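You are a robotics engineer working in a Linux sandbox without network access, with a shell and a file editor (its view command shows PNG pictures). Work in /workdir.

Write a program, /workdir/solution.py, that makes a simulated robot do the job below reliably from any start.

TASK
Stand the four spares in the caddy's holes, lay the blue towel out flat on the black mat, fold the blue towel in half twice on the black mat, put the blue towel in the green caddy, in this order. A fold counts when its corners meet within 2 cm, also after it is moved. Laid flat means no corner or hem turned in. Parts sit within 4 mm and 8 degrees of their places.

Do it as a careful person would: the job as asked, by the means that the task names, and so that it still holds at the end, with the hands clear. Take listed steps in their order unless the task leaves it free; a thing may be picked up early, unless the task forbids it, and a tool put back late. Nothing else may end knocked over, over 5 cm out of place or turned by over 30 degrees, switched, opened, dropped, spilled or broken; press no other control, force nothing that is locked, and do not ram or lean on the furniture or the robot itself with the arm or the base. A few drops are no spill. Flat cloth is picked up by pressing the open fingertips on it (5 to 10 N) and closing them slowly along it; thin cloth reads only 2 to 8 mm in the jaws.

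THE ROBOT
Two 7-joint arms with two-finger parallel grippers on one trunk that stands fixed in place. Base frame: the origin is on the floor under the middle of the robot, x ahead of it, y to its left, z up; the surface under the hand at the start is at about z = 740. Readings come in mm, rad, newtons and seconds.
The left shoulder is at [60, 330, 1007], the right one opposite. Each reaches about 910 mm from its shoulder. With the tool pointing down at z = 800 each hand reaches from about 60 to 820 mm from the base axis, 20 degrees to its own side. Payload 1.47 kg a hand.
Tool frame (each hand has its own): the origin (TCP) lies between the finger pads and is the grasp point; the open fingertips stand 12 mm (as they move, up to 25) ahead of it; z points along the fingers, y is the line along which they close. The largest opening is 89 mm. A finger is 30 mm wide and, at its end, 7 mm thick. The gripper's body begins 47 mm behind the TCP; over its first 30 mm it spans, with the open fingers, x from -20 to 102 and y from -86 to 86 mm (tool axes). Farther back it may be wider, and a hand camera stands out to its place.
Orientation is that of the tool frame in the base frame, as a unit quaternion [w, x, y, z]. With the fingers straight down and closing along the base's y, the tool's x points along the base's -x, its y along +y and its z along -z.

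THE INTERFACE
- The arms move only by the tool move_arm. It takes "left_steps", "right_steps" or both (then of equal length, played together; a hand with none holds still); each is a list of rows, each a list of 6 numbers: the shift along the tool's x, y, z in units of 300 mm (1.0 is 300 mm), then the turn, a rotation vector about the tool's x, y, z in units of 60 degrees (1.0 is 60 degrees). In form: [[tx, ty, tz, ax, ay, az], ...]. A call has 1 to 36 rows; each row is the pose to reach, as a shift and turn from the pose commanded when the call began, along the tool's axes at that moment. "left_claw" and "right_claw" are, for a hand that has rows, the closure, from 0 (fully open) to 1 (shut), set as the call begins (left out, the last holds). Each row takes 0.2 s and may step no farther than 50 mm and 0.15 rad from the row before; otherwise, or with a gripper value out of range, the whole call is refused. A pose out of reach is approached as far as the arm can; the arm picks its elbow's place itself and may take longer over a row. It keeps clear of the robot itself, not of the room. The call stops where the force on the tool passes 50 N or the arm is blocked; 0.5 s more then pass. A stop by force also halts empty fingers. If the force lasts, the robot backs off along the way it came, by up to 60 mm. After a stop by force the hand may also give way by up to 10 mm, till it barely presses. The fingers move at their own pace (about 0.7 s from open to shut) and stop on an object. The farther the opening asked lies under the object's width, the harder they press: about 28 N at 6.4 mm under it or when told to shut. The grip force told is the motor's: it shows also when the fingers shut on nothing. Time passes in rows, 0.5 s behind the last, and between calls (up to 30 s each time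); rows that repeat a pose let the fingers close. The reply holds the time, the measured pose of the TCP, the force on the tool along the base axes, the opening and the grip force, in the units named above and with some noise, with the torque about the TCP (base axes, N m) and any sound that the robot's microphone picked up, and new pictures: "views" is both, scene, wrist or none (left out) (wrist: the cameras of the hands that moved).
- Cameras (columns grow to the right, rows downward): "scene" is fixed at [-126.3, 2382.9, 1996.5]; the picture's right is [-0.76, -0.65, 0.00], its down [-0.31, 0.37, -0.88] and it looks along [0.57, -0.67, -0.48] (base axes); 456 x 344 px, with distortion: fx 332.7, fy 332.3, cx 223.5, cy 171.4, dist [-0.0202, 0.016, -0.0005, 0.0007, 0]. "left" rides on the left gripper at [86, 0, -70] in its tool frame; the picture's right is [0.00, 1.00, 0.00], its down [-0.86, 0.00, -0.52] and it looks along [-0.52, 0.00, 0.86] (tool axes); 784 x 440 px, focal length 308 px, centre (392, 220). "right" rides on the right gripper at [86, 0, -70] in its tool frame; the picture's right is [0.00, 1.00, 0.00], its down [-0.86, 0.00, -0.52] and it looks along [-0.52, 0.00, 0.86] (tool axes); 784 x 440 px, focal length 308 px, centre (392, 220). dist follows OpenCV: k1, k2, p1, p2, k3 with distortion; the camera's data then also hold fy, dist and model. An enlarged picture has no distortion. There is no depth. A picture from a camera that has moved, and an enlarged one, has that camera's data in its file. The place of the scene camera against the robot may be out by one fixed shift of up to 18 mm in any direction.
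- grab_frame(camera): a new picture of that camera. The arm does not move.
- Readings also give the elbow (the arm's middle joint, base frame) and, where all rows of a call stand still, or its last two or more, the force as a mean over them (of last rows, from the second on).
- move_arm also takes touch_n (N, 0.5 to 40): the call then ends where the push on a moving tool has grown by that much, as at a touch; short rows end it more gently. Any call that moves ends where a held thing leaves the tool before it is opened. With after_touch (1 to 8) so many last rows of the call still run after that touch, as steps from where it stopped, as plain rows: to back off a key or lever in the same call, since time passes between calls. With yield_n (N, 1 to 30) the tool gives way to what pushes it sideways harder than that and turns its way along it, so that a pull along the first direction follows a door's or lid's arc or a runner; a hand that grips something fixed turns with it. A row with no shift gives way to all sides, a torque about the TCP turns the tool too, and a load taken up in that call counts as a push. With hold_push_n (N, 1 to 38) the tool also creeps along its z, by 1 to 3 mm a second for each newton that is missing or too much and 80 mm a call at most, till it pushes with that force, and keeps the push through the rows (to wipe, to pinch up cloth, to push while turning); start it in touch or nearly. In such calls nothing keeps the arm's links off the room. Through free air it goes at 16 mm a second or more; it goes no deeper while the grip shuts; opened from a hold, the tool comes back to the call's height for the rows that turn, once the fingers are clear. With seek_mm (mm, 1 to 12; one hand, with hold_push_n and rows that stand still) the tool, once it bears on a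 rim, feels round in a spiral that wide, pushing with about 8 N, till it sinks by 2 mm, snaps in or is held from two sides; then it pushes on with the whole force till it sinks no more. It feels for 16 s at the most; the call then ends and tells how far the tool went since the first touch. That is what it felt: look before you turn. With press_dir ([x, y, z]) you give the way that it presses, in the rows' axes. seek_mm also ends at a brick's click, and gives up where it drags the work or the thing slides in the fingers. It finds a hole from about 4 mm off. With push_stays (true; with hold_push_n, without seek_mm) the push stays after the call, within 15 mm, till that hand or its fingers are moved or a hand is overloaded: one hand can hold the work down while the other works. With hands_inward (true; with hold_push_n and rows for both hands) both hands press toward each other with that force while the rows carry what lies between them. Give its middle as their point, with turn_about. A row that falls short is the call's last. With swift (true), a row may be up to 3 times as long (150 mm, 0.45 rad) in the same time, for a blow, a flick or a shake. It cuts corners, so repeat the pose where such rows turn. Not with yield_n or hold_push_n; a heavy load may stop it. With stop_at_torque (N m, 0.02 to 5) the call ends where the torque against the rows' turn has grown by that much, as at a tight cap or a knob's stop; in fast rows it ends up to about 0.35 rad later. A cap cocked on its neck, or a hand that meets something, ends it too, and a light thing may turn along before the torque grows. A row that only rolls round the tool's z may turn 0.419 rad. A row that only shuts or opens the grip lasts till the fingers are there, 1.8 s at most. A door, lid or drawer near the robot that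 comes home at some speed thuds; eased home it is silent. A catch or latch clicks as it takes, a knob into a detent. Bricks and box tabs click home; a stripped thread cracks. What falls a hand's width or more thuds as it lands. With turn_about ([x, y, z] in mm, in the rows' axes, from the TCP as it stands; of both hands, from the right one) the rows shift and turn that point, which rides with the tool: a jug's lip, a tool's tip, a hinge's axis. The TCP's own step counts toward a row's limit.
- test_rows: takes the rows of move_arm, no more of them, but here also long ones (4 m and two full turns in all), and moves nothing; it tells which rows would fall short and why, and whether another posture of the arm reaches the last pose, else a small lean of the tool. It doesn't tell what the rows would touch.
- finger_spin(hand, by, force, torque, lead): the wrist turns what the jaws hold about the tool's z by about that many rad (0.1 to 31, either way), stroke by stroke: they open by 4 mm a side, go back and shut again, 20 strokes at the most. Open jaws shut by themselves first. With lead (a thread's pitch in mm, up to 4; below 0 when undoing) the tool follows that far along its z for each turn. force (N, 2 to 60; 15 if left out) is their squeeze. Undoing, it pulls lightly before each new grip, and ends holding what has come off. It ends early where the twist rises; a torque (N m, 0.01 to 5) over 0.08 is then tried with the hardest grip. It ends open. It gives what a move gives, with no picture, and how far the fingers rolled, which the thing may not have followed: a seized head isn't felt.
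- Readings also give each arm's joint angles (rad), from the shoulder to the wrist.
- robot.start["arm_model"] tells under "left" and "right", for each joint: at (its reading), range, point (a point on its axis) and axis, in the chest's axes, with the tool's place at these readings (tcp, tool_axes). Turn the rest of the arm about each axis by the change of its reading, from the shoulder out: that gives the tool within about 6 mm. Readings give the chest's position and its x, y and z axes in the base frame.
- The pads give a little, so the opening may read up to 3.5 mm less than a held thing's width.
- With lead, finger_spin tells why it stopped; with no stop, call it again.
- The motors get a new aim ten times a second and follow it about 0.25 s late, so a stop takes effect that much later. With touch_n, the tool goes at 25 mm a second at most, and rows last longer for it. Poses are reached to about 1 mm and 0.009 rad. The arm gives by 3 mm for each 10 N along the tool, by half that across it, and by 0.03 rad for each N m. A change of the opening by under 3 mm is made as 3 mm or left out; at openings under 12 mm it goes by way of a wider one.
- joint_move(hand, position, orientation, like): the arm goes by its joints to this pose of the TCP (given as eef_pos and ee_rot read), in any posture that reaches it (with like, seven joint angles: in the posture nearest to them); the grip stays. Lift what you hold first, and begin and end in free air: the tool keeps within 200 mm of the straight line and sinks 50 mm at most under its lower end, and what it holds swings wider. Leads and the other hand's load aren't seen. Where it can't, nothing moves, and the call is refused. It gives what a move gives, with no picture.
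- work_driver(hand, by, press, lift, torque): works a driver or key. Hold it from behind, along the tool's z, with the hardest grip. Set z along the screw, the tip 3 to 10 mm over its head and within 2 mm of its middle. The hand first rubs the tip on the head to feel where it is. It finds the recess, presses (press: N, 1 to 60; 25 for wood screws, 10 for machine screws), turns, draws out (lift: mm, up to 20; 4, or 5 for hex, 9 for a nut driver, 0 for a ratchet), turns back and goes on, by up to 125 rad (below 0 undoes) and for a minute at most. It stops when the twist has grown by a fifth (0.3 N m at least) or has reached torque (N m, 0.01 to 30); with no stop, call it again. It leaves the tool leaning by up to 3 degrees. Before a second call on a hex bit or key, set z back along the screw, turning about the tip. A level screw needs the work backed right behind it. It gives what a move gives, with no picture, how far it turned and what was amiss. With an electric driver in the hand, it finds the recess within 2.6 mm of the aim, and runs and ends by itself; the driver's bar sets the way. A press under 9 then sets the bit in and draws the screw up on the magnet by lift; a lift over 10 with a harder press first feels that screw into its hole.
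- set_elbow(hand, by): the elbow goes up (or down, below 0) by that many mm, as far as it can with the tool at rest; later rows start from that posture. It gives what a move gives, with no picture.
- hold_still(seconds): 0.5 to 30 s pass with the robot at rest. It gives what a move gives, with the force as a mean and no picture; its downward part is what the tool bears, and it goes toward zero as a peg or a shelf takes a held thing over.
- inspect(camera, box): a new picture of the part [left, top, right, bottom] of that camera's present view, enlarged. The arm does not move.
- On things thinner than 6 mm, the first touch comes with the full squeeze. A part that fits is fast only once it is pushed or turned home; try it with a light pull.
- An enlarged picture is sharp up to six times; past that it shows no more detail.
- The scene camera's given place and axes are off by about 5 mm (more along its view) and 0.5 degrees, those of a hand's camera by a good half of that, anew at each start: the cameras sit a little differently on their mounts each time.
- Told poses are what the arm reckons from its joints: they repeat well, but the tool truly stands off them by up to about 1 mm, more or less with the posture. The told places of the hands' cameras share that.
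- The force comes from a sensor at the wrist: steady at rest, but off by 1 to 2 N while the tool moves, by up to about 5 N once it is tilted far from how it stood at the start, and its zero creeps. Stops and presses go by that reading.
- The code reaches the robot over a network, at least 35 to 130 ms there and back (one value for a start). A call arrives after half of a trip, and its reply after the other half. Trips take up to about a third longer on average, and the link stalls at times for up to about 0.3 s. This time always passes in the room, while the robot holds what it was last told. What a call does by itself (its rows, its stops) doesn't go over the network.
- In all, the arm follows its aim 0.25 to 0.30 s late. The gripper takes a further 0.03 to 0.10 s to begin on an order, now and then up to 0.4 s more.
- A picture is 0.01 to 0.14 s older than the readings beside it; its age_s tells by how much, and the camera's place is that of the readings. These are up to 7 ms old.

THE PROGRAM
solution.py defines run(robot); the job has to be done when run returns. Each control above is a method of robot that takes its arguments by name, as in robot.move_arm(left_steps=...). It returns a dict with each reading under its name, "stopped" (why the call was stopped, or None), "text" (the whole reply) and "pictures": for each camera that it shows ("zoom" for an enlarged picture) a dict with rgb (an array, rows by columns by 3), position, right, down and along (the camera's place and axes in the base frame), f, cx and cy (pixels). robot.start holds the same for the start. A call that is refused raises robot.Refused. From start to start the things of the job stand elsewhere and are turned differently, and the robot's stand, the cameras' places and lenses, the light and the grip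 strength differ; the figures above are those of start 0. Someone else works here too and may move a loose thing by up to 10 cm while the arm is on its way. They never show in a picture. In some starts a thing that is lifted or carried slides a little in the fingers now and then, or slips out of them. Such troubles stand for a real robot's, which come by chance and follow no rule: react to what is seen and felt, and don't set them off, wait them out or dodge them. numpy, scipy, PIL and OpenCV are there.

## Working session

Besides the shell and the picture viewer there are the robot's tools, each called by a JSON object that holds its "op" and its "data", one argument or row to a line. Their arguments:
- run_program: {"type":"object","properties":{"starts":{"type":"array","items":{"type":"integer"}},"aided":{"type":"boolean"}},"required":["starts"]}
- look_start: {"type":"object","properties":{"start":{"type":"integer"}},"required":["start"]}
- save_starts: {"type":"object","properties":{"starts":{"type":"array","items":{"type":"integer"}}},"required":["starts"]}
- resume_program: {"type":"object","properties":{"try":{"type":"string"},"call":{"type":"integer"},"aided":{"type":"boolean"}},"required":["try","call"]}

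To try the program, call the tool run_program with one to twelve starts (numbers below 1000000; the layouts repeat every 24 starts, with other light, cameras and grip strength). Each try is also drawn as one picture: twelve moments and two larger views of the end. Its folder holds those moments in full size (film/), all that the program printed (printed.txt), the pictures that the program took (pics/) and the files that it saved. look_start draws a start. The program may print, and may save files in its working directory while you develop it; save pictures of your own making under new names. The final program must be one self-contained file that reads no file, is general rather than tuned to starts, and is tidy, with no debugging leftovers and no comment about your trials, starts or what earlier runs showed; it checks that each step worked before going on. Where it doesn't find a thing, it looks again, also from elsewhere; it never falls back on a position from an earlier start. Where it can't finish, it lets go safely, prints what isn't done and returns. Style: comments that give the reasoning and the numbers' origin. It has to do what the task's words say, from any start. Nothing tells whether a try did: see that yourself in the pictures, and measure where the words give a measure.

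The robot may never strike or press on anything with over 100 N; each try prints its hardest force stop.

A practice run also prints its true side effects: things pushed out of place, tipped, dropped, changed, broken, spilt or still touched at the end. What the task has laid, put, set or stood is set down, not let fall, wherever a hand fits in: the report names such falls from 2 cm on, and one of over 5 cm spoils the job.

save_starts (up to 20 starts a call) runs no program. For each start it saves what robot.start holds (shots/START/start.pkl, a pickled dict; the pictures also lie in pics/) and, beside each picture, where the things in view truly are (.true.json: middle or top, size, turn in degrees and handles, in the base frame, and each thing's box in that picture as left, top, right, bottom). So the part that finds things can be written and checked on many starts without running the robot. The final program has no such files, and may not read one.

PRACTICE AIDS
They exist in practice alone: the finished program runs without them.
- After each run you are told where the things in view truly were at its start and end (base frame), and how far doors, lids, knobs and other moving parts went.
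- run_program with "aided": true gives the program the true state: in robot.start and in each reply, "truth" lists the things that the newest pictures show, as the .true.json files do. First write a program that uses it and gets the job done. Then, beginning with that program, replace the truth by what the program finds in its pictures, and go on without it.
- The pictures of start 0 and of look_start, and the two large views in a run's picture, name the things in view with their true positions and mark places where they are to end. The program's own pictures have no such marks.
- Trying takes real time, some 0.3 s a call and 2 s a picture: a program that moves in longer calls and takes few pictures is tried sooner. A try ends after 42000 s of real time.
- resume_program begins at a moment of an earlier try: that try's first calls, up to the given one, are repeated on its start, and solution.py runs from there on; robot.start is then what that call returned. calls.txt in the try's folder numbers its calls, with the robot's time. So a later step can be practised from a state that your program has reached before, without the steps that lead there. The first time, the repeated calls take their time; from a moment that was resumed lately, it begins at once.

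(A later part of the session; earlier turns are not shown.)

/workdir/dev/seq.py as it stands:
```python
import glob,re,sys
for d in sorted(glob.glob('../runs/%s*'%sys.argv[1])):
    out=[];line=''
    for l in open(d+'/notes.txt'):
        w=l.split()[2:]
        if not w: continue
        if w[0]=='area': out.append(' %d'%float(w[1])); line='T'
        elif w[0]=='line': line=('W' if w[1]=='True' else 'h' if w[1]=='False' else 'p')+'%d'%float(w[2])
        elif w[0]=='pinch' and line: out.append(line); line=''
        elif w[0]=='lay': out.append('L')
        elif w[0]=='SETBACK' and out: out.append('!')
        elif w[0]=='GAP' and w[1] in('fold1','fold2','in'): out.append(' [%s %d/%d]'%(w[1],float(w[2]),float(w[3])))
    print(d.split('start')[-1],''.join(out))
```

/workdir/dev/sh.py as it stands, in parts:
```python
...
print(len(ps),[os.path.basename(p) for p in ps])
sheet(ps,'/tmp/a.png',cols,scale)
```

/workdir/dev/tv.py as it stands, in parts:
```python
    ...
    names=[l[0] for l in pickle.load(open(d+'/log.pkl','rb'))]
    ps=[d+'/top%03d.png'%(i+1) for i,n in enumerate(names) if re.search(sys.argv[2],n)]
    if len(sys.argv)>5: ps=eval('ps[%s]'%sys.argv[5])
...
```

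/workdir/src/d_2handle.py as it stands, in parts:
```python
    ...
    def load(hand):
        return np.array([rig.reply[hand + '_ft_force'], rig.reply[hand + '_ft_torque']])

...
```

{"op": "run_program", "data": {
  "starts": [84,85,86,87,88,89,90,91,92,93,94,95],
  "aided": true
}}

```text
start 84: the program ran to its end; ended at 1362 s after 779 calls; force stops 0; side effects: none; picture: runs/123_start84/film.png
truly, at the start (base frame, mm): grease pot middle [648.0, -10.0, 770.0], turned -77.0 degrees; oil phial middle [664.0, -164.0, 785.0], turned -119.0 degrees; plug carton middle [730.0, -109.0, 780.0], turned -80.0 degrees; tube spanner middle [748.0, -243.0, 778.0], turned -121.0 degrees; blue towel middle [727.0, 218.0, 759.0], its own corners [[699.0, 221.0, 741.0], [672.0, 152.0, 765.0], [665.0, 182.0, 772.0], [830.0, 277.0, 741.0]], 23% lying open; black mat top [690.0, -85.0, 743.0], turned -90.0 degrees; green caddy top [648.0, -405.0, 744.0], turned -90.0 degrees
truly, at the end (base frame, mm): grease pot middle [795.0, -340.0, 771.0], turned -82.0 degrees; oil phial middle [795.0, -390.0, 786.0], turned -128.0 degrees; plug carton middle [795.0, -433.0, 781.0], turned -90.0 degrees; tube spanner middle [795.0, -474.0, 779.0], turned -141.0 degrees; blue towel middle [594.0, -57.0, 746.0], its own corners [[497.0, 63.0, 753.0], [725.0, 5.0, 744.0], [722.0, -1.0, 744.0], [467.0, 11.0, 736.0]], 53% lying open; black mat top [690.0, -85.0, 743.0], turned -90.0 degrees; green caddy top [648.0, -405.0, 744.0], turned -90.0 degrees; green caddy middle [675.0, -405.0, 757.0], turned -90.0 degrees
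Trying again: a move was stopped (stopped in row 3 (right hand): the held thing left the tool; the commanded pose is now the measured one).
Trying again: the oil phial does not stand in its hole.
Trying again: the corners lie 50 mm apart.
Trying again: the halves would not match.
Giving up: the towel would not stay folded. Not done: folding the towel twice, putting the towel in the caddy.
1362 [24, 41, 64, 55, 66, 74, 59, 71, 86, 101, 37, 52, 82, 80, 86, 101, 90, 100] ['fold1 53/41', 'fold1 35/11', 'fold2 27/20', 'pile(10) 37/34', 'fold2 37/34', 'in 30/30', 'caddy(25) 30/30', 'caddy(10) 36/36', 'in 36/36', 'in 36/36', 'fold1 45/45']
1362 real 2981.7

start 85: the program ran to its end; ended at 1080 s after 605 calls; force stops 0; side effects: none; picture: runs/123_start85/film.png
truly, at the start (base frame, mm): grease pot middle [549.0, -110.0, 770.0], turned -76.0 degrees; oil phial middle [658.0, -90.0, 785.0], turned -52.0 degrees; plug carton middle [740.0, -156.0, 780.0], turned -106.0 degrees; tube spanner middle [743.0, -228.0, 778.0], turned -115.0 degrees; blue towel middle [727.0, 218.0, 759.0], its own corners [[699.0, 221.0, 741.0], [672.0, 152.0, 765.0], [665.0, 182.0, 772.0], [830.0, 277.0, 741.0]], 23% lying open; black mat top [690.0, -85.0, 743.0], turned -90.0 degrees; green caddy top [648.0, -405.0, 744.0], turned -90.0 degrees; green caddy middle [675.0, -405.0, 757.0], turned -90.0 degrees
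truly, at the end (base frame, mm): grease pot middle [795.0, -342.0, 771.0], turned -87.0 degrees; oil phial middle [795.0, -390.0, 786.0], turned -62.0 degrees; plug carton middle [794.0, -433.0, 781.0], turned -90.0 degrees; tube spanner middle [796.0, -474.0, 779.0], turned -135.0 degrees; blue towel middle [652.0, -414.0, 749.0], its own corners [[573.0, -353.0, 745.0], [570.0, -352.0, 754.0], [570.0, -348.0, 757.0], [575.0, -352.0, 745.0]], 25% lying open; black mat top [690.0, -85.0, 743.0], turned -90.0 degrees; green caddy top [648.0, -405.0, 744.0], turned -90.0 degrees; green caddy middle [675.0, -405.0, 757.0], turned -90.0 degrees
Trying again: the oil phial does not stand in its hole.
Trying again: the corners lie 50 mm apart.
The job is done.
1080 [24, 29, 58, 72, 66, 89, 105, 30, 66, 87, 104] ['fold1 25/24', 'fold1 8/2', 'fold2 14/13', 'pile(15) 14/13', 'fold2 14/13', 'in 11/10', 'caddy(17) 11/10', 'caddy(12) 11/9', 'in 11/9', 'in 11/9', 'fold1 22/21', 'fold1 21/18', 'fold2 21/12', 'pile(13) 14/10', 'fold2 14/10', 'in 13/6', 'caddy(10) 13/6', 'in 13/6']
1080 real 2335.2

start 86: the program ran to its end; ended at 948 s after 543 calls; force stops 0; side effects: none; picture: runs/123_start86/film.png
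truly, at the start (base frame, mm): grease pot middle [602.0, -81.0, 770.0], turned -89.0 degrees; oil phial middle [722.0, -229.0, 785.0], turned -69.0 degrees; plug carton middle [634.0, -165.0, 780.0], turned -53.0 degrees; tube spanner middle [594.0, -220.0, 778.0], turned -66.0 degrees; blue towel middle [727.0, 218.0, 759.0], its own corners [[699.0, 221.0, 741.0], [672.0, 152.0, 765.0], [665.0, 182.0, 772.0], [830.0, 277.0, 741.0]], 23% lying open; black mat top [690.0, -85.0, 743.0], turned -90.0 degrees; green caddy top [648.0, -405.0, 744.0], turned -90.0 degrees; green caddy middle [675.0, -405.0, 757.0], turned -90.0 degrees
truly, at the end (base frame, mm): grease pot middle [795.0, -340.0, 771.0], turned -99.0 degrees; oil phial middle [795.0, -390.0, 786.0], turned -70.0 degrees; plug carton middle [794.0, -434.0, 781.0], turned 0.0 degrees; tube spanner middle [796.0, -474.0, 779.0], turned -96.0 degrees; blue towel middle [594.0, -114.0, 759.0], its own corners [[657.0, -60.0, 744.0], [592.0, 28.0, 755.0], [565.0, -57.0, 750.0], [618.0, -117.0, 779.0]], 28% lying open; black mat top [690.0, -85.0, 743.0], turned -90.0 degrees; green caddy top [648.0, -405.0, 744.0], turned -90.0 degrees; green caddy middle [675.0, -405.0, 757.0], turned -90.0 degrees
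Trying again: a move was stopped (stopped in row 3 (right hand): the held thing left the tool; the commanded pose is now the measured one).
Trying again: the corners lie 50 mm apart.
Trying again: a move was stopped (stopped in row 1 (right hand): the arm was blocked (forearm on something outside); the commanded pose is now the measured one).
Trying again: a move was stopped (stopped in row 2 (right hand): the arm was blocked (forearm on something outside); the commanded pose is now the measured one).
Trying again: a move was stopped (stopped in row 3 (right hand): the arm was blocked; the commanded pose is now the measured one).
Giving up: the towel would not stay folded. Not done: laying the towel flat, folding the towel twice, putting the towel in the caddy.
948 [24, 25, 25, 78, 84, 86, 105, 94, 104] ['fold1 32/31', 'fold1 10/2', 'fold2 14/6', 'pile(13) 13/10', 'fold2 13/10', 'in 12/8', 'caddy(12) 12/8', 'in 12/8', 'in 12/8']
948 real 1987.0

start 87: the program ran to its end; ended at 1159 s after 607 calls; force stops 0; side effects: none; picture: runs/123_start87/film.png
truly, at the start (base frame, mm): grease pot middle [712.0, -32.0, 770.0], turned -89.0 degrees; oil phial middle [611.0, -135.0, 785.0], turned -79.0 degrees; plug carton middle [726.0, -142.0, 780.0], turned -99.0 degrees; tube spanner middle [703.0, -223.0, 778.0], turned -125.0 degrees; blue towel middle [727.0, 218.0, 759.0], its own corners [[699.0, 221.0, 741.0], [672.0, 152.0, 765.0], [665.0, 182.0, 772.0], [830.0, 277.0, 741.0]], 23% lying open; black mat top [690.0, -85.0, 743.0], turned -90.0 degrees; green caddy top [648.0, -405.0, 744.0], turned -90.0 degrees
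truly, at the end (base frame, mm): grease pot middle [795.0, -341.0, 771.0], turned -102.0 degrees; oil phial middle [795.0, -391.0, 786.0], turned -89.0 degrees; plug carton middle [796.0, -434.0, 781.0], turned -90.0 degrees; tube spanner middle [795.0, -474.0, 779.0], turned 38.0 degrees; blue towel middle [642.0, -85.0, 747.0], its own corners [[716.0, 93.0, 754.0], [524.0, 69.0, 763.0], [553.0, -271.0, 744.0], [713.0, -253.0, 758.0]], 81% lying open; black mat top [690.0, -85.0, 743.0], turned -90.0 degrees; green caddy top [648.0, -405.0, 744.0], turned -90.0 degrees; green caddy middle [675.0, -405.0, 757.0], turned -90.0 degrees
Trying again: a move was stopped (stopped in row 4 (right hand): the held thing left the tool; the commanded pose is now the measured one).
Trying again: the grease pot is not between the fingers.
Trying again: the oil phial does not stand in its hole.
Giving up: the towel would not lie flat. Not done: laying the towel flat, folding the towel twice, putting the towel in the caddy.
1159 [24, 29, 40, 53, 48, 36, 36, 27, 28, 29, 30, 45, 54, 60, 27, 68, 67, 68, 64, 54] None
1159 real 3002.8

start 88: the program ran to its end; ended at 2021 s after 1092 calls; force stops 0; side effects: none; picture: runs/123_start88/film.png
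truly, at the start (base frame, mm): grease pot middle [586.0, -29.0, 770.0], turned -60.0 degrees; oil phial middle [626.0, -98.0, 785.0], turned -75.0 degrees; plug carton middle [687.0, -224.0, 780.0], turned -81.0 degrees; tube spanner middle [734.0, -140.0, 778.0], turned -128.0 degrees; blue towel middle [727.0, 218.0, 759.0], its own corners [[699.0, 221.0, 741.0], [672.0, 152.0, 765.0], [665.0, 182.0, 772.0], [830.0, 277.0, 741.0]], 23% lying open; black mat top [690.0, -85.0, 743.0], turned -90.0 degrees; green caddy top [648.0, -405.0, 744.0], turned -90.0 degrees
truly, at the end (base frame, mm): grease pot middle [795.0, -341.0, 771.0], turned -80.0 degrees; oil phial middle [795.0, -390.0, 786.0], turned -81.0 degrees; plug carton middle [794.0, -434.0, 781.0], turned -90.0 degrees; tube spanner middle [795.0, -475.0, 779.0], turned -155.0 degrees; blue towel middle [652.0, -401.0, 749.0], its own corners [[575.0, -316.0, 749.0], [574.0, -345.0, 748.0], [575.0, -348.0, 745.0], [566.0, -338.0, 758.0]], 29% lying open; black mat top [690.0, -85.0, 743.0], turned -90.0 degrees; green caddy top [648.0, -405.0, 744.0], turned -90.0 degrees; green caddy middle [675.0, -405.0, 757.0], turned -90.0 degrees
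Trying again: a move was stopped (stopped in row 3 (right hand): the held thing left the tool; the commanded pose is now the measured one).
Trying again: a move was stopped (stopped in row 3 (right hand): the held thing left the tool; the commanded pose is now the measured one).
Trying again: the oil phial does not stand in its hole.
Trying again: the left hand has no cloth in it.
Trying again: the corners lie 50 mm apart.
Trying again: a move was stopped (stopped in row 8 (left hand): the held thing left the tool; the commanded pose is now the measured one).
The job is done.
2021 [24, 31, 34, 60, 58, 77, 90, 59, 72, 88, 106, 40, 54, 71, 74, 71, 65, 51, 23, 38, 55, 67, 79, 82, 81, 57, 79, 90, 105, 92, 105] ['fold1 27/27', 'fold1 18/15', 'fold2 19/15', 'pile(15) 19/15', 'fold2 19/15', 'in 10/5', 'caddy(10) 10/5', 'in 10/5', 'in 10/5', 'fold1 29/28', 'fold1 8/5', 'fold2 20/19', 'pile(17) 20/19', 'fold2 20/19', 'in 30/30', 'caddy(32) 30/30', 'caddy(18) 32/32', 'in 32/32']
2021 real 4610.5

start 89: the program ran to its end; ended at 969 s after 515 calls; force stops 0; side effects: none; picture: runs/123_start89/film.png
truly, at the start (base frame, mm): grease pot middle [589.0, -27.0, 770.0], turned -93.0 degrees; oil phial middle [714.0, -96.0, 785.0], turned -78.0 degrees; plug carton middle [695.0, -189.0, 780.0], turned -120.0 degrees; tube spanner middle [689.0, -240.0, 778.0], turned -114.0 degrees; blue towel middle [727.0, 218.0, 759.0], its own corners [[699.0, 221.0, 741.0], [672.0, 152.0, 765.0], [665.0, 182.0, 772.0], [830.0, 277.0, 741.0]], 23% lying open; black mat top [690.0, -85.0, 743.0], turned -90.0 degrees; green caddy top [648.0, -405.0, 744.0], turned -90.0 degrees
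truly, at the end (base frame, mm): grease pot middle [795.0, -341.0, 771.0], turned -104.0 degrees; oil phial middle [795.0, -391.0, 786.0], turned -89.0 degrees; plug carton middle [795.0, -433.0, 781.0], turned -90.0 degrees; tube spanner middle [795.0, -474.0, 779.0], turned 166.0 degrees; blue towel middle [632.0, -23.0, 745.0], its own corners [[512.0, 153.0, 744.0], [732.0, 131.0, 764.0], [718.0, -193.0, 771.0], [513.0, -197.0, 746.0]], 85% lying open; black mat top [690.0, -85.0, 743.0], turned -90.0 degrees; green caddy top [648.0, -405.0, 744.0], turned -90.0 degrees; green caddy middle [675.0, -405.0, 757.0], turned -90.0 degrees
Trying again: a move was stopped (stopped in row 1 (left hand): the held thing left the tool; the commanded pose is now the measured one).
Giving up: the towel would not lie flat. Not done: laying the towel flat, folding the towel twice, putting the towel in the caddy.
969 [24, 34, 33, 63, 60, 79, 80, 79, 77, 57, 71, 58, 79, 71, 72, 44, 56, 54, 63, 82] None
969 real 2462.3

start 90: the program ran to its end; ended at 1571 s after 878 calls; force stops 0; side effects: none; picture: runs/123_start90/film.png
truly, at the start (base frame, mm): grease pot middle [747.0, -139.0, 770.0], turned -97.0 degrees; oil phial middle [660.0, -145.0, 785.0], turned -76.0 degrees; plug carton middle [686.0, -212.0, 780.0], turned -85.0 degrees; tube spanner middle [609.0, -142.0, 778.0], turned -120.0 degrees; blue towel middle [727.0, 218.0, 759.0], its own corners [[699.0, 221.0, 741.0], [672.0, 152.0, 765.0], [665.0, 182.0, 772.0], [830.0, 277.0, 741.0]], 23% lying open; black mat top [690.0, -85.0, 743.0], turned -90.0 degrees; green caddy top [648.0, -405.0, 744.0], turned -90.0 degrees; green caddy middle [675.0, -405.0, 757.0], turned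 -90.0 degrees
truly, at the end (base frame, mm): grease pot middle [796.0, -341.0, 771.0], turned -107.0 degrees; oil phial middle [794.0, -391.0, 786.0], turned -80.0 degrees; plug carton middle [795.0, -433.0, 781.0], turned -90.0 degrees; tube spanner middle [796.0, -474.0, 779.0], turned -154.0 degrees; blue towel middle [649.0, -412.0, 749.0], its own corners [[564.0, -362.0, 745.0], [568.0, -354.0, 762.0], [566.0, -350.0, 751.0], [563.0, -353.0, 751.0]], 24% lying open; black mat top [690.0, -85.0, 743.0], turned -90.0 degrees; green caddy top [648.0, -405.0, 744.0], turned -90.0 degrees; green caddy middle [675.0, -405.0, 757.0], turned -90.0 degrees
Trying again: a move was stopped (stopped in row 3 (right hand): the held thing left the tool; the commanded pose is now the measured one).
Trying again: the oil phial does not stand in its hole.
Trying again: the corners lie 50 mm apart.
The job is done.
1571 [24, 29, 55, 100, 104, 24, 24, 30, 41, 78, 56, 80, 104, 92, 105, 94, 105] ['fold1 42/35', 'fold1 26/14', 'fold2 18/10', 'pile(11) 12/8', 'fold2 12/8', 'in 12/9', 'caddy(7) 12/9', 'in 12/9', 'in 12/9', 'fold1 36/34', 'fold1 15/9', 'fold2 31/31', 'pile(24) 24/24', 'fold2 24/24', 'in 15/11', 'caddy(23) 15/11', 'caddy(22) 19/12', 'in 19/12']
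1571 real 3295.3

start 91: the program ran to its end; ended at 1034 s after 598 calls; force stops 0; side effects: none; picture: runs/123_start91/film.png
truly, at the start (base frame, mm): grease pot middle [679.0, -54.0, 770.0], turned -61.0 degrees; oil phial middle [674.0, -121.0, 785.0], turned -125.0 degrees; plug carton middle [685.0, -195.0, 780.0], turned -120.0 degrees; tube spanner middle [608.0, -235.0, 778.0], turned -90.0 degrees; blue towel middle [727.0, 218.0, 759.0], its own corners [[699.0, 221.0, 741.0], [672.0, 152.0, 765.0], [665.0, 182.0, 772.0], [830.0, 277.0, 741.0]], 23% lying open; black mat top [690.0, -85.0, 743.0], turned -90.0 degrees; green caddy top [648.0, -405.0, 744.0], turned -90.0 degrees
truly, at the end (base frame, mm): grease pot middle [795.0, -341.0, 771.0], turned -17.0 degrees; oil phial middle [795.0, -391.0, 786.0], turned -135.0 degrees; plug carton middle [795.0, -434.0, 781.0], turned -180.0 degrees; tube spanner middle [795.0, -473.0, 779.0], turned -110.0 degrees; blue towel middle [651.0, -414.0, 749.0], its own corners [[570.0, -355.0, 749.0], [575.0, -344.0, 752.0], [570.0, -348.0, 755.0], [569.0, -353.0, 748.0]], 25% lying open; black mat top [690.0, -85.0, 743.0], turned -90.0 degrees; green caddy top [648.0, -405.0, 744.0], turned -90.0 degrees; green caddy middle [675.0, -405.0, 757.0], turned -90.0 degrees
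Trying again: a move was stopped (stopped in row 3 (right hand): the held thing left the tool; the commanded pose is now the measured one).
Trying again: a move was stopped (stopped in row 3 (right hand): the held thing left the tool; the commanded pose is now the measured one).
Trying again: the corners lie 50 mm apart.
The job is done.
1034 [24, 31, 56, 48, 54, 92, 105, 39, 44, 70, 104] ['fold1 32/31', 'fold1 7/3', 'fold2 8/6', 'pile(12) 13/13', 'fold2 13/13', 'in 14/13', 'caddy(8) 14/13', 'in 14/13', 'in 14/13', 'fold1 29/29', 'fold1 7/6', 'fold2 14/14', 'pile(13) 14/14', 'fold2 14/14', 'in 12/12', 'caddy(14) 12/12', 'in 12/12']
1034 real 2299.6

start 92: the program ran to its end; ended at 1367 s after 769 calls; force stops 0; side effects: none; picture: runs/123_start92/film.png
truly, at the start (base frame, mm): grease pot middle [593.0, -143.0, 770.0], turned -111.0 degrees; oil phial middle [715.0, -130.0, 785.0], turned -65.0 degrees; plug carton middle [743.0, -186.0, 780.0], turned -61.0 degrees; tube spanner middle [590.0, -204.0, 778.0], turned -57.0 degrees; blue towel middle [727.0, 218.0, 759.0], its own corners [[699.0, 221.0, 741.0], [672.0, 152.0, 765.0], [665.0, 182.0, 772.0], [830.0, 277.0, 741.0]], 23% lying open; black mat top [690.0, -85.0, 743.0], turned -90.0 degrees; green caddy top [648.0, -405.0, 744.0], turned -90.0 degrees; green caddy middle [675.0, -405.0, 757.0], turned -90.0 degrees
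truly, at the end (base frame, mm): grease pot middle [795.0, -342.0, 771.0], turned -125.0 degrees; oil phial middle [795.0, -392.0, 786.0], turned -79.0 degrees; plug carton middle [795.0, -434.0, 781.0], turned -90.0 degrees; tube spanner middle [795.0, -475.0, 779.0], turned -76.0 degrees; blue towel middle [648.0, -415.0, 749.0], its own corners [[569.0, -354.0, 759.0], [573.0, -347.0, 745.0], [564.0, -351.0, 750.0], [582.0, -341.0, 763.0]], 26% lying open; black mat top [690.0, -85.0, 743.0], turned -90.0 degrees; green caddy top [648.0, -405.0, 744.0], turned -90.0 degrees; green caddy middle [675.0, -405.0, 757.0], turned -90.0 degrees
Trying again: the grease pot did not go into its hole.
Trying again: the oil phial does not stand in its hole.
Trying again: the corners lie 50 mm apart.
Trying again: the right hand has no cloth in it.
The job is done.
1367 [23, 28, 56, 50, 45, 92, 105, 44, 22, 29, 61, 90, 105, 101, 92, 104] ['fold1 28/28', 'fold1 7/6', 'fold2 12/9', 'pile(8) 9/9', 'fold2 9/9', 'in 10/10', 'caddy(12) 10/10', 'in 10/10', 'in 10/10', 'fold1 31/31', 'fold1 9/8', 'fold2 29/29', 'pile(29) 29/29', 'fold2 29/29', 'in 25/23', 'caddy(25) 25/23', 'caddy(16) 24/20', 'in 24/20']
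1367 real 2835.9

start 93: the program ran to its end; ended at 1097 s after 587 calls; force stops 0; side effects: none; picture: runs/123_start93/film.png
truly, at the start (base frame, mm): grease pot middle [597.0, -22.0, 770.0], turned -73.0 degrees; oil phial middle [684.0, -98.0, 785.0], turned -107.0 degrees; plug carton middle [639.0, -207.0, 780.0], turned -96.0 degrees; tube spanner middle [749.0, -205.0, 778.0], turned -53.0 degrees; blue towel middle [727.0, 218.0, 759.0], its own corners [[699.0, 221.0, 741.0], [672.0, 152.0, 765.0], [665.0, 182.0, 772.0], [830.0, 277.0, 741.0]], 23% lying open; black mat top [690.0, -85.0, 743.0], turned -90.0 degrees; green caddy top [648.0, -405.0, 744.0], turned -90.0 degrees
truly, at the end (base frame, mm): grease pot middle [794.0, -340.0, 771.0], turned -78.0 degrees; oil phial middle [795.0, -391.0, 786.0], turned -116.0 degrees; plug carton middle [794.0, -434.0, 781.0], turned -89.0 degrees; tube spanner middle [796.0, -474.0, 779.0], turned -82.0 degrees; blue towel middle [645.0, -82.0, 745.0], its own corners [[771.0, -260.0, 745.0], [517.0, -255.0, 750.0], [520.0, 93.0, 746.0], [771.0, 95.0, 751.0]], 98% lying open; black mat top [690.0, -85.0, 743.0], turned -90.0 degrees; green caddy top [648.0, -405.0, 744.0], turned -90.0 degrees; green caddy middle [675.0, -405.0, 757.0], turned -90.0 degrees
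Trying again: the oil phial does not stand in its hole.
Giving up: the towel would not lie flat. Not done: laying the towel flat, folding the towel twice, putting the towel in the caddy.
1097 [23, 30, 37, 55, 75, 84, 83, 82, 88, 56, 79, 79, 79, 79, 69, 46, 54, 91, 100, 92] None
1097 real 2566.0

start 94: the program ran to its end; ended at 1198 s after 699 calls; force stops 0; side effects: none; picture: runs/123_start94/film.png
truly, at the start (base frame, mm): grease pot middle [664.0, -43.0, 770.0], turned -50.0 degrees; oil phial middle [722.0, -187.0, 785.0], turned -96.0 degrees; plug carton middle [649.0, -165.0, 780.0], turned -115.0 degrees; tube spanner middle [636.0, -214.0, 778.0], turned -108.0 degrees; blue towel middle [727.0, 218.0, 759.0], its own corners [[699.0, 221.0, 741.0], [672.0, 152.0, 765.0], [665.0, 182.0, 772.0], [830.0, 277.0, 741.0]], 23% lying open; black mat top [690.0, -85.0, 743.0], turned -90.0 degrees; green caddy top [648.0, -405.0, 744.0], turned -90.0 degrees
truly, at the end (base frame, mm): grease pot middle [795.0, -341.0, 771.0], turned -50.0 degrees; oil phial middle [795.0, -390.0, 786.0], turned -107.0 degrees; plug carton middle [794.0, -434.0, 781.0], turned -90.0 degrees; tube spanner middle [795.0, -474.0, 779.0], turned 180.0 degrees; blue towel middle [647.0, -414.0, 749.0], its own corners [[584.0, -361.0, 747.0], [584.0, -351.0, 753.0], [552.0, -353.0, 745.0], [581.0, -369.0, 745.0]], 26% lying open; black mat top [690.0, -85.0, 743.0], turned -90.0 degrees; green caddy top [648.0, -405.0, 744.0], turned -90.0 degrees; green caddy middle [675.0, -405.0, 757.0], turned -90.0 degrees
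Trying again: a move was stopped (stopped in row 3 (right hand): the held thing left the tool; the commanded pose is now the measured one).
Trying again: the corners lie 50 mm apart.
The job is done.
1198 [23, 26, 49, 46, 53, 87, 104, 42, 69, 79, 86, 104] ['fold1 28/28', 'fold1 9/2', 'fold2 13/4', 'pile(9) 7/6', 'fold2 7/6', 'in 8/5', 'caddy(5) 8/5', 'in 8/5', 'in 8/5', 'fold1 22/22', 'fold1 17/17', 'fold2 34/33', 'pile(22) 29/26', 'fold2 29/26', 'fold2 31/29', 'fold2 33/31', 'in 42/42', 'caddy(43) 42/42', 'caddy(41) 33/33', 'in 33/33']
1198 real 2590.0

start 95: the program ran to its end; ended at 1238 s after 682 calls; force stops 0; side effects: none; picture: runs/123_start95/film.png
truly, at the start (base frame, mm): grease pot middle [605.0, -60.0, 770.0], turned -112.0 degrees; oil phial middle [683.0, -120.0, 785.0], turned -62.0 degrees; plug carton middle [679.0, -190.0, 780.0], turned -114.0 degrees; tube spanner middle [659.0, -234.0, 778.0], turned -102.0 degrees; blue towel middle [727.0, 218.0, 759.0], its own corners [[699.0, 221.0, 741.0], [672.0, 152.0, 765.0], [665.0, 182.0, 772.0], [830.0, 277.0, 741.0]], 23% lying open; black mat top [690.0, -85.0, 743.0], turned -90.0 degrees; green caddy top [648.0, -405.0, 744.0], turned -90.0 degrees
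truly, at the end (base frame, mm): grease pot middle [795.0, -342.0, 771.0], turned -122.0 degrees; oil phial middle [795.0, -390.0, 786.0], turned -72.0 degrees; plug carton middle [796.0, -433.0, 781.0], turned -180.0 degrees; tube spanner middle [796.0, -474.0, 779.0], turned -172.0 degrees; blue towel middle [651.0, -415.0, 749.0], its own corners [[566.0, -353.0, 751.0], [570.0, -355.0, 748.0], [569.0, -354.0, 746.0], [569.0, -354.0, 761.0]], 25% lying open; black mat top [690.0, -85.0, 743.0], turned -90.0 degrees; green caddy top [648.0, -405.0, 744.0], turned -90.0 degrees; green caddy middle [675.0, -405.0, 757.0], turned -90.0 degrees
Trying again: the oil phial does not stand in its hole.
Trying again: the corners lie 50 mm apart.
The job is done.
1238 [24, 29, 60, 50, 48, 42, 46, 86, 88, 105, 32, 53, 91, 104] ['fold1 31/31', 'fold1 10/8', 'fold2 15/10', 'pile(12) 12/12', 'fold2 12/12', 'in 11/7', 'caddy(15) 11/7', 'in 11/7', 'in 11/7', 'fold1 27/27', 'fold1 8/5', 'fold2 15/9', 'pile(13) 13/10', 'fold2 13/10', 'in 15/4', 'caddy(16) 15/4', 'in 15/4']
1238 real 2754.4
```

```bash
cd /workdir/dev; python3 seq.py 123_; for s in 84 86 87 88 90 91 94; do echo == $s; grep -B3 "held thing left" ../runs/123_start$s/notes.txt | grep -v SETBACK | cut -c1-210 | head -8; done; grep -h "seated oil" ../runs/123_*/notes.txt
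```

```text
84  24T 41h195 64p348 55h287 66W266 74p362 59p333 71W332 86W345L 101T [fold1 53/41] [fold1 35/11] [fold2 27/20] [fold2 37/34] [in 30/30] [in 36/36]! [in 36/36] 37p281 52h272 82W270 80W324 86W343L 101W342 90W358L 100T [fold1 45/45]!
85  24T 29p251 58h281 72W281 66W301 89W348L 105T [fold1 25/24] [fold1 8/2] [fold2 14/13] [fold2 14/13] [in 11/10] [in 11/9]! [in 11/9] 30p304 66W319 87W347L 104T [fold1 22/21] [fold1 21/18] [fold2 21/12] [fold2 14/10] [in 13/6] [in 13/6]
86  24T 25h198 25p234 78W287 84W333 86W346L 105W354 94W352L 104T [fold1 32/31] [fold1 10/2] [fold2 14/6] [fold2 13/10] [in 12/8] [in 12/8]! [in 12/8]!
87  24T 29p191 40p282 53p348 48p331 36p335 36h232 27p223 28h311 29p345 30p236 45p323 54h299 60T 27h236 68W332 67W312 68W274 64p340 54h341
88  24T 31p160 34h285 60W321! 58W324 77W318 90p413 59h300 72W308 88W348L 106T [fold1 27/27] [fold1 18/15] [fold2 19/15] [fold2 19/15] [in 10/5] [in 10/5]! [in 10/5] 40p289 54h300 71W270 74W274 71h210 65p345 51h315! 23p49 38p357 55h278 67W277 79W323 82W317 81p388 57h322 80W321 90W350L 105W357 92W350L 106T [fold1 29/28] [fold1 8/5] [fold2 20/19] [fold2 20/19] [in 30/30] [in 32/32]
89  24T 34p232 33h258 63p348 60h333 79W284 80W303 79W300 77p374 57h236 71p354 58h310 79W306 71W298 73T 44h252 56! 54h206 63h256 82W326
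90  24T 29p208 55h318 100W346L 104T [fold1 42/35] [fold1 26/14] [fold2 18/10] [fold2 12/8] [in 12/9] [in 12/9]! [in 12/9] 24p71 24p221 30p201 41p252 78p397 56p338 80W355L 104W356 92W345L 105W352 94W357L 105T [fold1 36/34] [fold1 15/9] [fold2 31/31] [fold2 24/24] [in 15/11] [in 19/12]
91  24T 31p245 56h314 48p366 54h305 92W344L 105T [fold1 32/31] [fold1 7/3] [fold2 8/6] [fold2 13/13] [in 14/13] [in 14/13]! [in 14/13] 39h300 44p356 70W345L 104T [fold1 29/29] [fold1 7/6] [fold2 14/14] [fold2 14/14] [in 12/12] [in 12/12]
92  23T 28p266 56h317 50p363 45h281 92W349L 105T [fold1 28/28] [fold1 7/6] [fold2 12/9] [fold2 9/9] [in 11/10] [in 11/10]! [in 11/10] 44p302! 22p151 29h303 61h307 90W346L 105W353 101h316 92W350L 104T [fold1 31/31] [fold1 9/8] [fold2 29/29] [fold2 29/29] [in 26/23] [in 24/20]
93  23T 30p182 37h306 55h222 76h315 84W320 83W320 82W321 88p396 56h292 79W313 79h225 79W312 79h241 69T 46h319 55h329 91W354L 100W352 92W355L
94  23T 26p218 49p331 46p339 53h312 87W350L 104T [fold1 28/28] [fold1 9/2] [fold2 13/4] [fold2 7/6] [in 8/5] [in 8/5]! [in 8/5] 42h200 69W282 79W326 86W338L 104T [fold1 22/22] [fold1 17/17] [fold2 34/33] [fold2 29/26] [fold2 31/29] [fold2 33/31] [in 42/42] [in 33/33]
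95  24T 29p232 60p350 50p370 48p339 42p333 46h323 86h300 88W348L 105T [fold1 31/31] [fold1 10/8] [fold2 15/10] [fold2 12/12] [in 11/7] [in 11/7]! [in 11/7] 32p263 53h255 91W354L 104T [fold1 27/27] [fold1 8/5] [fold2 15/9] [fold2 13/10] [in 15/4] [in 15/4]
== 84
41 #31 seated tube spanner (array([ -0.1,  -0.5, -29. ]), 0.0)
47 #35 place grease pot [646.9 -11.2 743. ] -19.8 False 0.4 [648.0, -10.0, 770.0]
52 #38 between grease pot (array([ 0.2, -0.2,  0. ]), 0.25936521905582605)
54 #40 STOP stopped in row 3 (right hand): the held thing left the tool; the commanded pose is now the measured one [641.8 -12.1 898.5] [ 449.   329.7 1118.8]
== 86
71 #50 seated grease pot (array([ -0.1,   0.3, -29. ]), 0.740609815597652)
76 #54 place plug carton [ 634.1 -165.4  743. ] 38.7 False 0.9 [634.0, -165.0, 780.0]
81 #57 between plug carton (array([-0.3, -0.5,  0. ]), 0.5429415933447422)
85 #60 STOP stopped in row 3 (right hand): the held thing left the tool; the commanded pose is now the measured one [ 658.7 -242.8  911.4] [ 449.6  329.1 1120.5]
== 87
12 #7 SETUP {'mat': [[690.0, -85.0, 743.0], 0.0, 368.0, 386.0], 'shift': {'left': [0.26, 2.63, -2.83], 'right': [-0.61, 1.25, -4.8]}, 'gains': {'left': [1.0089999437332153, 0.9959999918937683, 0.995999991893768
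22 #16 place tube spanner [ 703.  -222.3  743. ] 0.0 False 0.0 [703.0, -223.0, 778.0]
27 #19 between tube spanner (array([0.3, 0.4, 0. ]), 0.0)
31 #22 STOP stopped in row 4 (right hand): the held thing left the tool; the commanded pose is now the measured one [ 712.5 -320.   909.6] [ 450.5  329.8 1120.6]
== 88
43 #31 seated tube spanner (array([  0.2,  -0.6, -29. ]), 0.0)
49 #35 place grease pot [585.3 -30.7 743. ] -19.9 False 0.5 [586.0, -29.0, 770.0]
54 #38 between grease pot (array([0.1, 0.7, 0. ]), 0.28823440421614166)
57 #40 STOP stopped in row 3 (right hand): the held thing left the tool; the commanded pose is now the measured one [579.8 -31.2 898.3] [ 449.3  329.8 1119.8]
70 #50 place grease pot [582.  -34.6 743. ] -19.9 False 0.5 [583.0, -34.0, 770.0]
75 #53 between grease pot (array([-0.3,  0.7,  0. ]), 0.33487245694057516)
77 #55 STOP stopped in row 3 (right hand): the held thing left the tool; the commanded pose is now the measured one [575.5 -35.8 898.6] [ 449.3  329.8 1119.8]
--
== 90
12 #7 SETUP {'mat': [[690.0, -86.0, 743.0], 0.0, 368.0, 388.0], 'shift': {'left': [2.59, -0.05, 1.98], 'right': [0.33, -1.11, 2.16]}, 'gains': {'left': [0.9620000123977661, 0.9900000095367432, 1.050999999046325
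22 #16 place tube spanner [ 609.  -142.2  743. ] 0.0 False 0.0 [609.0, -142.0, 778.0]
26 #19 between tube spanner (array([-0.1, -0.1,  0. ]), 0.0)
29 #21 STOP stopped in row 3 (right hand): the held thing left the tool; the commanded pose is now the measured one [ 602.9 -143.2  909.4] [ 450.7  330.3 1119.4]
== 91
41 #31 seated tube spanner (array([  0.3,   0.3, -29. ]), 0.0)
47 #35 place grease pot [677.7 -53.4 743. ] -45.1 False 0.4 [679.0, -54.0, 770.0]
52 #38 between grease pot (array([0.4, 0.2, 0. ]), 0.21174286761030262)
55 #40 STOP stopped in row 3 (right hand): the held thing left the tool; the commanded pose is now the measured one [671.8 -50.8 897.1] [ 450.   330.  1119.3]
--
90 #66 seated grease pot (array([ -0.4,  -1.3, -29. ]), 0.45079759528244207)
96 #70 place plug carton [ 685.6 -195.   743. ] 59.3 False 1.0 [685.0, -195.0, 780.0]
100 #73 between plug carton (array([-0.6, -0.5,  0. ]), 0.5155634124975604)
== 94
47 #31 swing 30 -285.0 [ 749.  -458.7  886. ] [ 562.3 -200.  1068.7]
54 #36 place grease pot [663.6 -44.4 743. ] -4.9 False 0.7 [664.0, -43.0, 770.0]
59 #39 between grease pot (array([0.3, 0.4, 0. ]), 0.30173187966217463)
61 #41 STOP stopped in row 3 (right hand): the held thing left the tool; the commanded pose is now the measured one [658.2 -46.2 898.2] [ 449.7  329.8 1120.3]
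141 #105 seated oil phial None
140 #96 seated oil phial (array([ -0.3, -27. , -29. ]), 16.272800450720467)
130 #99 seated oil phial (array([  0.1,   0.1, -29. ]), 0.3265168714496164)
164 #106 seated oil phial (array([  1. , -24.4, -29. ]), 14.032759210722313)
146 #105 seated oil phial None
124 #92 seated oil phial (array([ -0.4,  -0.7, -29. ]), 0.7068156945965244)
143 #105 seated oil phial None
160 #119 seated oil phial (array([ -0. ,  -1.1, -29. ]), 0.7856726482445836)
201 #133 seated oil phial None
133 #99 seated oil phial (array([ -0.2, -23. , -29. ]), 12.900378036982552)
152 #110 seated oil phial (array([  0.1,  -0.7, -29. ]), 5.565463176878179)
138 #97 seated oil phial None
```

```bash
cd /workdir/dev; tail -22 ../runs/123_start86/notes.txt | cut -c1-250; cat zs.py; cat ../src/b_find.py
```

```text
879 #506 GAP in 12.7 8.5 [[0, 1, -1], [-1, -3, -1], [0, -1, -4], [1, 4, 6]]
885 #511 ST tips caddy [[565.7, -346.3, 758.9], [564.0, -348.9, 750.1]] N [-2, -3, -8] F [-1, -2, 3] [[565, -349, 748], [567, -346, 756], [564, -354, 748], [565, -352, 745]]
885 #511 blunt 4.9
885 #511 GAP caddy(12) 12.7 8.5 [[0, 1, -1], [-1, -3, -1], [0, -1, -4], [1, 4, 6]]
890 #514 TOWEL  [[565, -349, 748], [564, -354, 748], [565, -352, 745], [567, -346, 756]] 763
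890 #514 box Box(centre=array([ 647.8, -410.7,  743. ]), heading=90.11516177654266, length=128.7062530517578, width=179.07086181640625)
890 #514 GAP in 12.7 8.5 [[0, 1, -1], [-1, -3, -1], [0, -1, -4], [1, 4, 6]]
890 #514 SETBACK the corners lie 50 mm apart
909 #523 TOWEL  [[565, -349, 748], [564, -354, 748], [565, -352, 745], [567, -346, 756]] 763
909 #523 box Box(centre=array([ 648.3, -411. ,  743. ]), heading=89.68165588378906, length=128.7225341796875, width=179.40003967285156)
909 #523 GAP in 12.7 8.5 [[0, 1, -1], [-1, -3, -1], [0, -1, -4], [1, 4, 6]]
916 #527 level 42 r0.1 0.2 [ 664.4 -412.   771.2]
919 #529 pinch [2.0]
919 #529 TOWEL pinched [[566, -350, 752], [565, -355, 751], [565, -352, 745], [581, -360, 754]] 784
924 #532 STOP stopped in row 1 (right hand): the arm was blocked (forearm on something outside); the commanded pose is now the measured one [ 638.5 -413.3 1103.5] [618.9 131.  858.3]
924 #532 ELBOW -403.1 [ 638.5 -413.3 1103.5]
924 #532 SETBACK a move was stopped (stopped in row 1 (right hand): the arm was blocked (forearm on something outside); the commanded pose is now the measured one)
928 #534 STOP stopped in row 2 (right hand): the arm was blocked (forearm on something outside); the commanded pose is now the measured one [ 637.5 -410.8 1101.8] [ 440.5  310.3 1099.6]
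928 #534 SETBACK2 a move was stopped (stopped in row 2 (right hand): the arm was blocked (forearm on something outside); the commanded pose is now the measured one)
930 #536 STOP stopped in row 3 (right hand): the arm was blocked; the commanded pose is now the measured one [ 634.9 -408.5 1099. ] [ 440.5  310.1 1099.6]
930 #536 SETBACK2 a move was stopped (stopped in row 3 (right hand): the arm was blocked; the commanded pose is now the measured one)
941 #539 swing 30 -304.9 [ 609.4   69.7 1104.4] [ 620. -210.  788.]
import sys,re
from lg import *
# zs.py RUNS regex cols size [slice] [gain]: kept pictures, raw, contrast-stretched, with true corners
ims=[];S=int(sys.argv[4])
for d in sorted((d for p in sys.argv[1].split(',') for d in glob.glob(f'/workdir/runs/{p}*')),key=lambda d:(d.split('_')[0],int(d.split('start')[-1]))):
    try: L=pickle.load(open(d+'/log.pkl','rb'))
    except Exception: continue
    ps=[(i,l) for i,l in enumerate(L) if re.search(sys.argv[2],l[0])]
    if len(sys.argv)>5: ps=eval('ps[%s]'%sys.argv[5])
    for i,(n,eye,A,rgb,tr,(f,c)) in ps:
        v=View(dict(right=A[:,0],down=A[:,1],along=A[:,2],position=eye,f=f,cx=c[0],cy=c[1],rgb=rgb)); k=S/max(rgb.shape[:2])
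        im=np.zeros((S*9//16,S,3),np.uint8); r=cv2.resize(rgb[...,::-1],None,fx=k,fy=k,interpolation=cv2.INTER_AREA); im[:r.shape[0],:r.shape[1]]=r[:len(im),:S]
        if 'blue towel' in tr:
          for j,q in enumerate(tr['blue towel']['own_corners']): cv2.circle(im,tuple(map(int,np.clip(k*v.pixels(q),-99,9999))),2,(0,0,255),1)
        cv2.putText(im,'%s/%d %s %s'%(d.split('start')[-1],i+1,n,rgb.shape[1]),(5,14),0,0.45,(0,255,255)); ims.append(im)
print(len(ims)); sheet(ims,int(sys.argv[3]))


# ---------------------------------------------------------------------------------- finding things

# rings: (radius, height) of the coloured part of the body. plain: from where to where it is white or steel.
# hole: its width in the caddy's block. grip: how far above its foot a spare is taken, near its top so
# that the fingers clear the block.
Spare = namedtuple('Spare', 'name colour width height rings plain hole grip')
TUBE = Spare('tube spanner', None, 22, 70, ((11, 0), (11, 70)), (0, 70), 23.3, 60)
POT = Spare('grease pot', 'blue', 41, 54, ((20, 14), (21.5, 54)), (0, 14), 41.3, 48)
CARTON = Spare('plug carton', 'yellow', 24, 75, ((17, 0), (17, 75)), (0, 0), 25.5, 63)
PHIAL = Spare('oil phial', 'orange', 32, 84, ((16, 0), (16, 61), (11, 67)), (30, 57), 33.4, 59)
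# The narrow gaps between the holes suit this order best.
SPARES = (TUBE, POT, CARTON, PHIAL)

# foot: the middle of the bottom face. heading: of a side if it stands, of its top if it lies.
# misfit: how far (mm) the outline seen is from the one expected.
Place = namedtuple('Place', 'foot heading lying misfit')
Caddy = namedtuple('Caddy', 'box block holes')   # the box heads toward the block's end
Bench = namedtuple('Bench', 'mat edge')          # edge: the x of the table's near edge


def find_mat(view):
    """The mat is the large patch darker than the table (0.6 times as bright) and without colour."""
    grid = np.stack(np.meshgrid(np.arange(400., 1000, 2), np.arange(-500., 400, 2), [MAT]), -1)[:, :, 0]
    pixels = view.pixels(grid)
    grey, saturation = sample(view.grey, pixels), sample(view.saturation, pixels)
    plain = view.inside(pixels) & (saturation < 0.2)
    ahead = plain & (pixels[..., 1] < 250)         # the fingers begin below this row
    limit = cv2.threshold(grey[ahead].clip(0, 255).astype(np.uint8), 0, 255, cv2.THRESH_OTSU)[0]
    level = np.median(grey[ahead & (grey < limit)])
    found = patches(opened(plain & (grey < 1.28 * level) & (grey > 0.72 * level), 15), 150 ** 2)
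    if found:
        mat = Box.around((found[0] - .5) * 2 + grid[0, 0, :2])
        if area_of(found[0]) * 4 > 0.7 * mat.length * mat.width:
            return mat


def find_edge(view, mat):
    """The table's near edge is the change of colour before the mat that runs along the mat's whole width."""
    points = np.array([[mat.point(-mat.length / 2 - before, left, TABLE) for left in np.arange(-0.5, 0.5, 0.01) * mat.width]
                       for before in range(10, 80)])
    colours = np.array([sample(np.log(view.rgb[..., channel] + 10), view.pixels(points)) for channel in range(3)])
    change = np.median(gaussian_filter1d(colours, 1.5, axis=1, order=1), 2)
    return points[np.linalg.norm(change, axis=0).argmax(), :, 0].mean()


def white_balance(view, area):
    """The gains that make an area grey on the whole."""
    grid = [area.point(ahead * area.length, left * area.width)
            for ahead in np.linspace(-0.2, 0.4, 20) for left in np.linspace(-0.4, 0.4, 30)]
    pixels = view.pixels(grid)
    columns, rows = pixels[view.inside(pixels)].astype(int).T
    colour = np.median(view.rgb[rows, columns], 0)
    return colour.mean() / colour


def find_caddy(view):
    """The green tray, and the wooden block across one end of it."""
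    green = opened(view.mask('green'), 2)
    found = patches(cv2.dilate(green, np.ones((3, 3))), 2000)
    if not found or not view.inside(found[0]).all():
        return None
    box = Box.around(view.on_level(found[0], CADDY_RIM))
    if box.width > box.length:
        box = Box.around(view.on_level(found[0], CADDY_RIM), box.heading + 90)
    rows, columns = np.nonzero(opened(view.mask('wood') & (view.saturation < COLOURS['orange'][2])))
    wood = view.on_level(np.c_[columns, rows] + .5, BLOCK_TOP)
    wood = wood[box.holds(wood)]
    if len(wood) < 200:
        return None
    if np.median(box.local(wood)[:, 0]) < 0:
        box = box._replace(heading=wrap(box.heading + 180))
    # The block takes up the last 60 mm of the tray.
    return Caddy(box, Box(box.point(box.length / 2 - 32), box.heading, 60, box.width), {})


def compartment_of(caddy):
    """The caddy's floor, from its near wall to its block."""
    return Box(caddy.box.point(-27), caddy.box.heading, caddy.box.length - 64, caddy.box.width - 8)


def outline_of(spare, width, heading, count=32):
    """Points along the outline of a spare's cross-section, or of its hole."""
    ring = circle(width / 2, count)
    if spare is CARTON:
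        ring = (ring * (width / 2) / np.abs(ring).max(1, keepdims=True)) @ turn(UP, -heading)[:2, :2]
    return np.c_[ring, np.zeros(count)]


def contrast(view, image, centres, outer, inner):
    """How much higher the image is on the outer outline than on the inner, all the way round.

    It is the mean of the two weakest of eight sectors, so a mere arc of an edge does not count.
    """
    step = sample(image, view.pixels(centres[:, None] + outer)) - sample(image, view.pixels(centres[:, None] + inner))
    return np.sort(step.reshape(len(centres), 8, -1).mean(2), 1)[:, :2].mean(1)


def best_spot(score, box, z, step=1.5):
    """Where in the box the score is highest: first on a grid, then to a fifth of a millimetre."""
    def grid(reach_ahead, reach_left, step):
        ahead, left = np.meshgrid(np.arange(-reach_ahead, reach_ahead, step), np.arange(-reach_left, reach_left, step))
        return np.c_[ahead.ravel(), left.ravel(), 0 * left.ravel()] @ turn(UP, -box.heading)

    spots = box.point(z=z) + grid(box.length / 2, box.width / 2, step)
    spots = spots[score(spots).argmax()] + grid(3, 3, 0.2)
    scores = score(spots)
    return spots[scores >= scores.max() - 0.1 * abs(scores.max())].mean(0), scores.max()


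def find_hole(view, caddy, spare):
    """The middle of the spare's hole: the spot with wood all round an outline of its size."""
    wood = np.log(view.rgb[..., 0] + 10)          # the block's top is redder and lighter than any hole
    outer, inner = (outline_of(spare, spare.hole + more, caddy.box.heading) for more in (3, -3))
    hole, score = best_spot(lambda spots: contrast(view, wood, spots, outer, inner), caddy.block, BLOCK_TOP)
    DBG['hole'] = score  #DBG
    return hole if score > 0.25 else None


def middle_of(spare, place):
    return place.foot + spare.height / 2 * (toward(place.heading) if place.lying else UP)


def fit_standing(view, spare, pixels):
    """The place where the standing spare's outline matches that of these pixels best.

    Convex outlines are compared by how far they reach in each of 24 directions.
    """
    ways = circle(1, 24)
    section = circle(1, 4, 45) if spare is CARTON else circle(1, 24)
    body = np.vstack([np.c_[radius * section, np.full(len(section), z)] for radius, z in spare.rings])
    reach = (pixels @ ways.T).max(0) + 0.5
    rough = view.on_level((pixels.min(0) + pixels.max(0)) / 2, MAT + 25)
    scale = (view.eye[2] - MAT - 25) / view.focal

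    def misfit(values):
        return scale * ((view.pixels(at_height(values, MAT) + body @ turn(UP, -values[2])) @ ways.T).max(0) - reach)

    fit = min((least_squares(misfit, [*rough[:2], heading], loss='soft_l1', max_nfev=25) for heading in (0, 45)),
              key=lambda fit: fit.cost)
    return Place(at_height(fit.x, MAT), fit.x[2], False, float(np.sqrt(np.mean(fit.fun ** 2))))


def find_lying(view, spare, area):
    """A lying spare is a bar lighter than what is round it, with its colour and its plain part in their order."""
    reach = np.arange(-50, 51, 2.)
    grid = np.array([[area.point(ahead, left, MAT + spare.width / 2) for left in np.arange(-50, area.width + 51, 2) - area.width / 2]
                     for ahead in np.arange(-50, area.length + 51, 2) - area.length / 2])
    pixels = view.pixels(grid)
    light = sample(np.log(view.value + 10) - 2.5 * view.saturation.clip(0, 0.3) * (spare is TUBE), pixels)
    if spare is TUBE:                                 # no colour but the caddy's may be near, as the carton can glare white
        colour = np.float32(opened((view.saturation > 0.35) & ~view.mask('green'), 2))
        colour = cv2.dilate(sample(colour, pixels), np.ones((7, 7)))
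    else:
        colour = sample(np.float32(view.mask(spare.colour)), pixels)
    length, best = spare.rings[-1][1], (-np.inf,)
    for heading in range(0, 180 if spare in (TUBE, CARTON) else 360, 4):
        along, across = (np.stack(np.meshgrid(reach, reach, indexing='ij'), -1) @ turn(UP, heading)[:2, :2]).transpose(2, 0, 1)
        outside = np.maximum(np.abs(along) - length / 2, np.abs(across) - spare.width / 2)
        bar, rim = outside < 0, np.abs(outside - 3) < 3
        order = np.where((spare.plain[0] < along + length / 2) & (along + length / 2 < spare.plain[1]), -1, 1)
        score = (cv2.filter2D(light, -1, bar / bar.sum() - rim / rim.sum())
                 + cv2.filter2D(colour, -1, order * bar / bar.sum()))
        if spare is TUBE:                             # it has two ends, unlike a strip of table beside the mat
            for way in (1, -1):
                beyond = rim & (np.abs(across) < spare.width / 2) & (way * along > 0)
                score = np.minimum(score, 2 * cv2.filter2D(light, -1, bar / bar.sum() - beyond / beyond.sum()))
        score = score[25:-25, 25:-25]
        spot = np.unravel_index(score.argmax(), score.shape)
        best = max(best, (score[spot], heading + area.heading, spot))
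    score, heading, spot = best
    DBG['lying'] = score  #DBG
    if score > (0.33 if spare is TUBE else 0.6):      # the bare bench scores up to 0.27; a colour adds up to 1
        return Place(grid[25:, 25:][spot] - length / 2 * toward(heading), heading, True, 0.)


def find_tube(view, area):
    """A standing tube shows as a bright ring round a dark bore."""
    light = np.log(view.grey + 10)
    ring, bore, beside = (outline_of(TUBE, width, 0, 16) for width in (20, 13, 27))

    def score(spots):
        return np.minimum(contrast(view, light, spots, ring, bore), contrast(view, light, spots, ring, beside) + 0.3)

    top, strength = best_spot(score, area, MAT + TUBE.height, 2)
    DBG['tube'] = strength  #DBG
    return Place(at_height(top, MAT), 0., False, 0.) if strength > 0.35 else None


def find_standing(view, spare, area):
    """The place within the area where the spare's colour looks most like it standing, or None."""
    if spare is TUBE:
        return find_tube(view, area)
    # Glare bleaches parts of a top, and the label parts the phial's colour in two; both lie within 18 mm of colour.
    glare = view.value > 215
    mask = opened(view.mask(spare.colour) | (view.mask('amber') & glare & (spare is PHIAL)), 2)
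    size = int(36 * view.focal / (view.eye[2] - MAT - 30)) | 1
    near = cv2.dilate(mask, cv2.getStructuringElement(cv2.MORPH_ELLIPSE, (size, size)))
    if spare is not PHIAL:
        mask |= opened(near & glare & (view.saturation < 0.45), 5)
    count, labels = cv2.connectedComponents(near if spare is PHIAL else cv2.dilate(mask, np.ones((5, 5))))
    places = []
    for label in range(1, count):
        rows, columns = np.nonzero(mask & (labels == label))
        pixels = np.c_[columns, rows] + .5
        size = len(pixels) * ((view.eye[2] - MAT - 30) / view.focal) ** 2
        if 150 < size < 9000 and area.holds(view.on_level(pixels.mean(0), MAT + 30)):
            places.append(fit_standing(view, spare, pixels))
    return min(places, key=lambda place: place.misfit, default=None)


def find_below(view, spare, area):
    """A spare's place from straight above, where only a standing one fits its outline to within 2 mm."""
    place = find_standing(view, spare, area)
    lies = place.misfit > 2 if place else spare is TUBE
    return find_lying(view, spare, area) if lies else place
```

```bash
cd /workdir/dev; cat > sp.py <<'E'
import sys,cv2,numpy as np,pickle,glob
# sp.py RUN_startS[:a:b],... : spread pictures with grips
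ims=[]
for a in sys.argv[1].split(','):
    r,*sl=a.split(':'); d='../runs/'+r
    L=pickle.load(open(d+'/log.pkl','rb')); ids=[i for i,l in enumerate(L) if l[0]=='towel']
    if sl: ids=ids[int(sl[0]):int(sl[1])]
    for i in ids:
        o=cv2.imread(d+'/top%03d.png'%(i+1))[20:300,190:600].copy(); o=np.clip(o*1.25,0,255).astype(np.uint8); cv2.putText(o,'%s/%d'%(r.split('start')[1],i+1),(5,15),0,0.5,(0,255,255)); ims.append(o)
c=int(sys.argv[2]) if len(sys.argv)>2 else 5
while len(ims)%c: ims.append(ims[0]*0)
cv2.imwrite('/tmp/a.png',np.vstack([np.hstack(ims[i:i+c]) for i in range(0,len(ims),c)]))
E
python3 sp.py 123_start89:4:14,123_start93:4:14,123_start88:19:24
```

```text
(no output)
```

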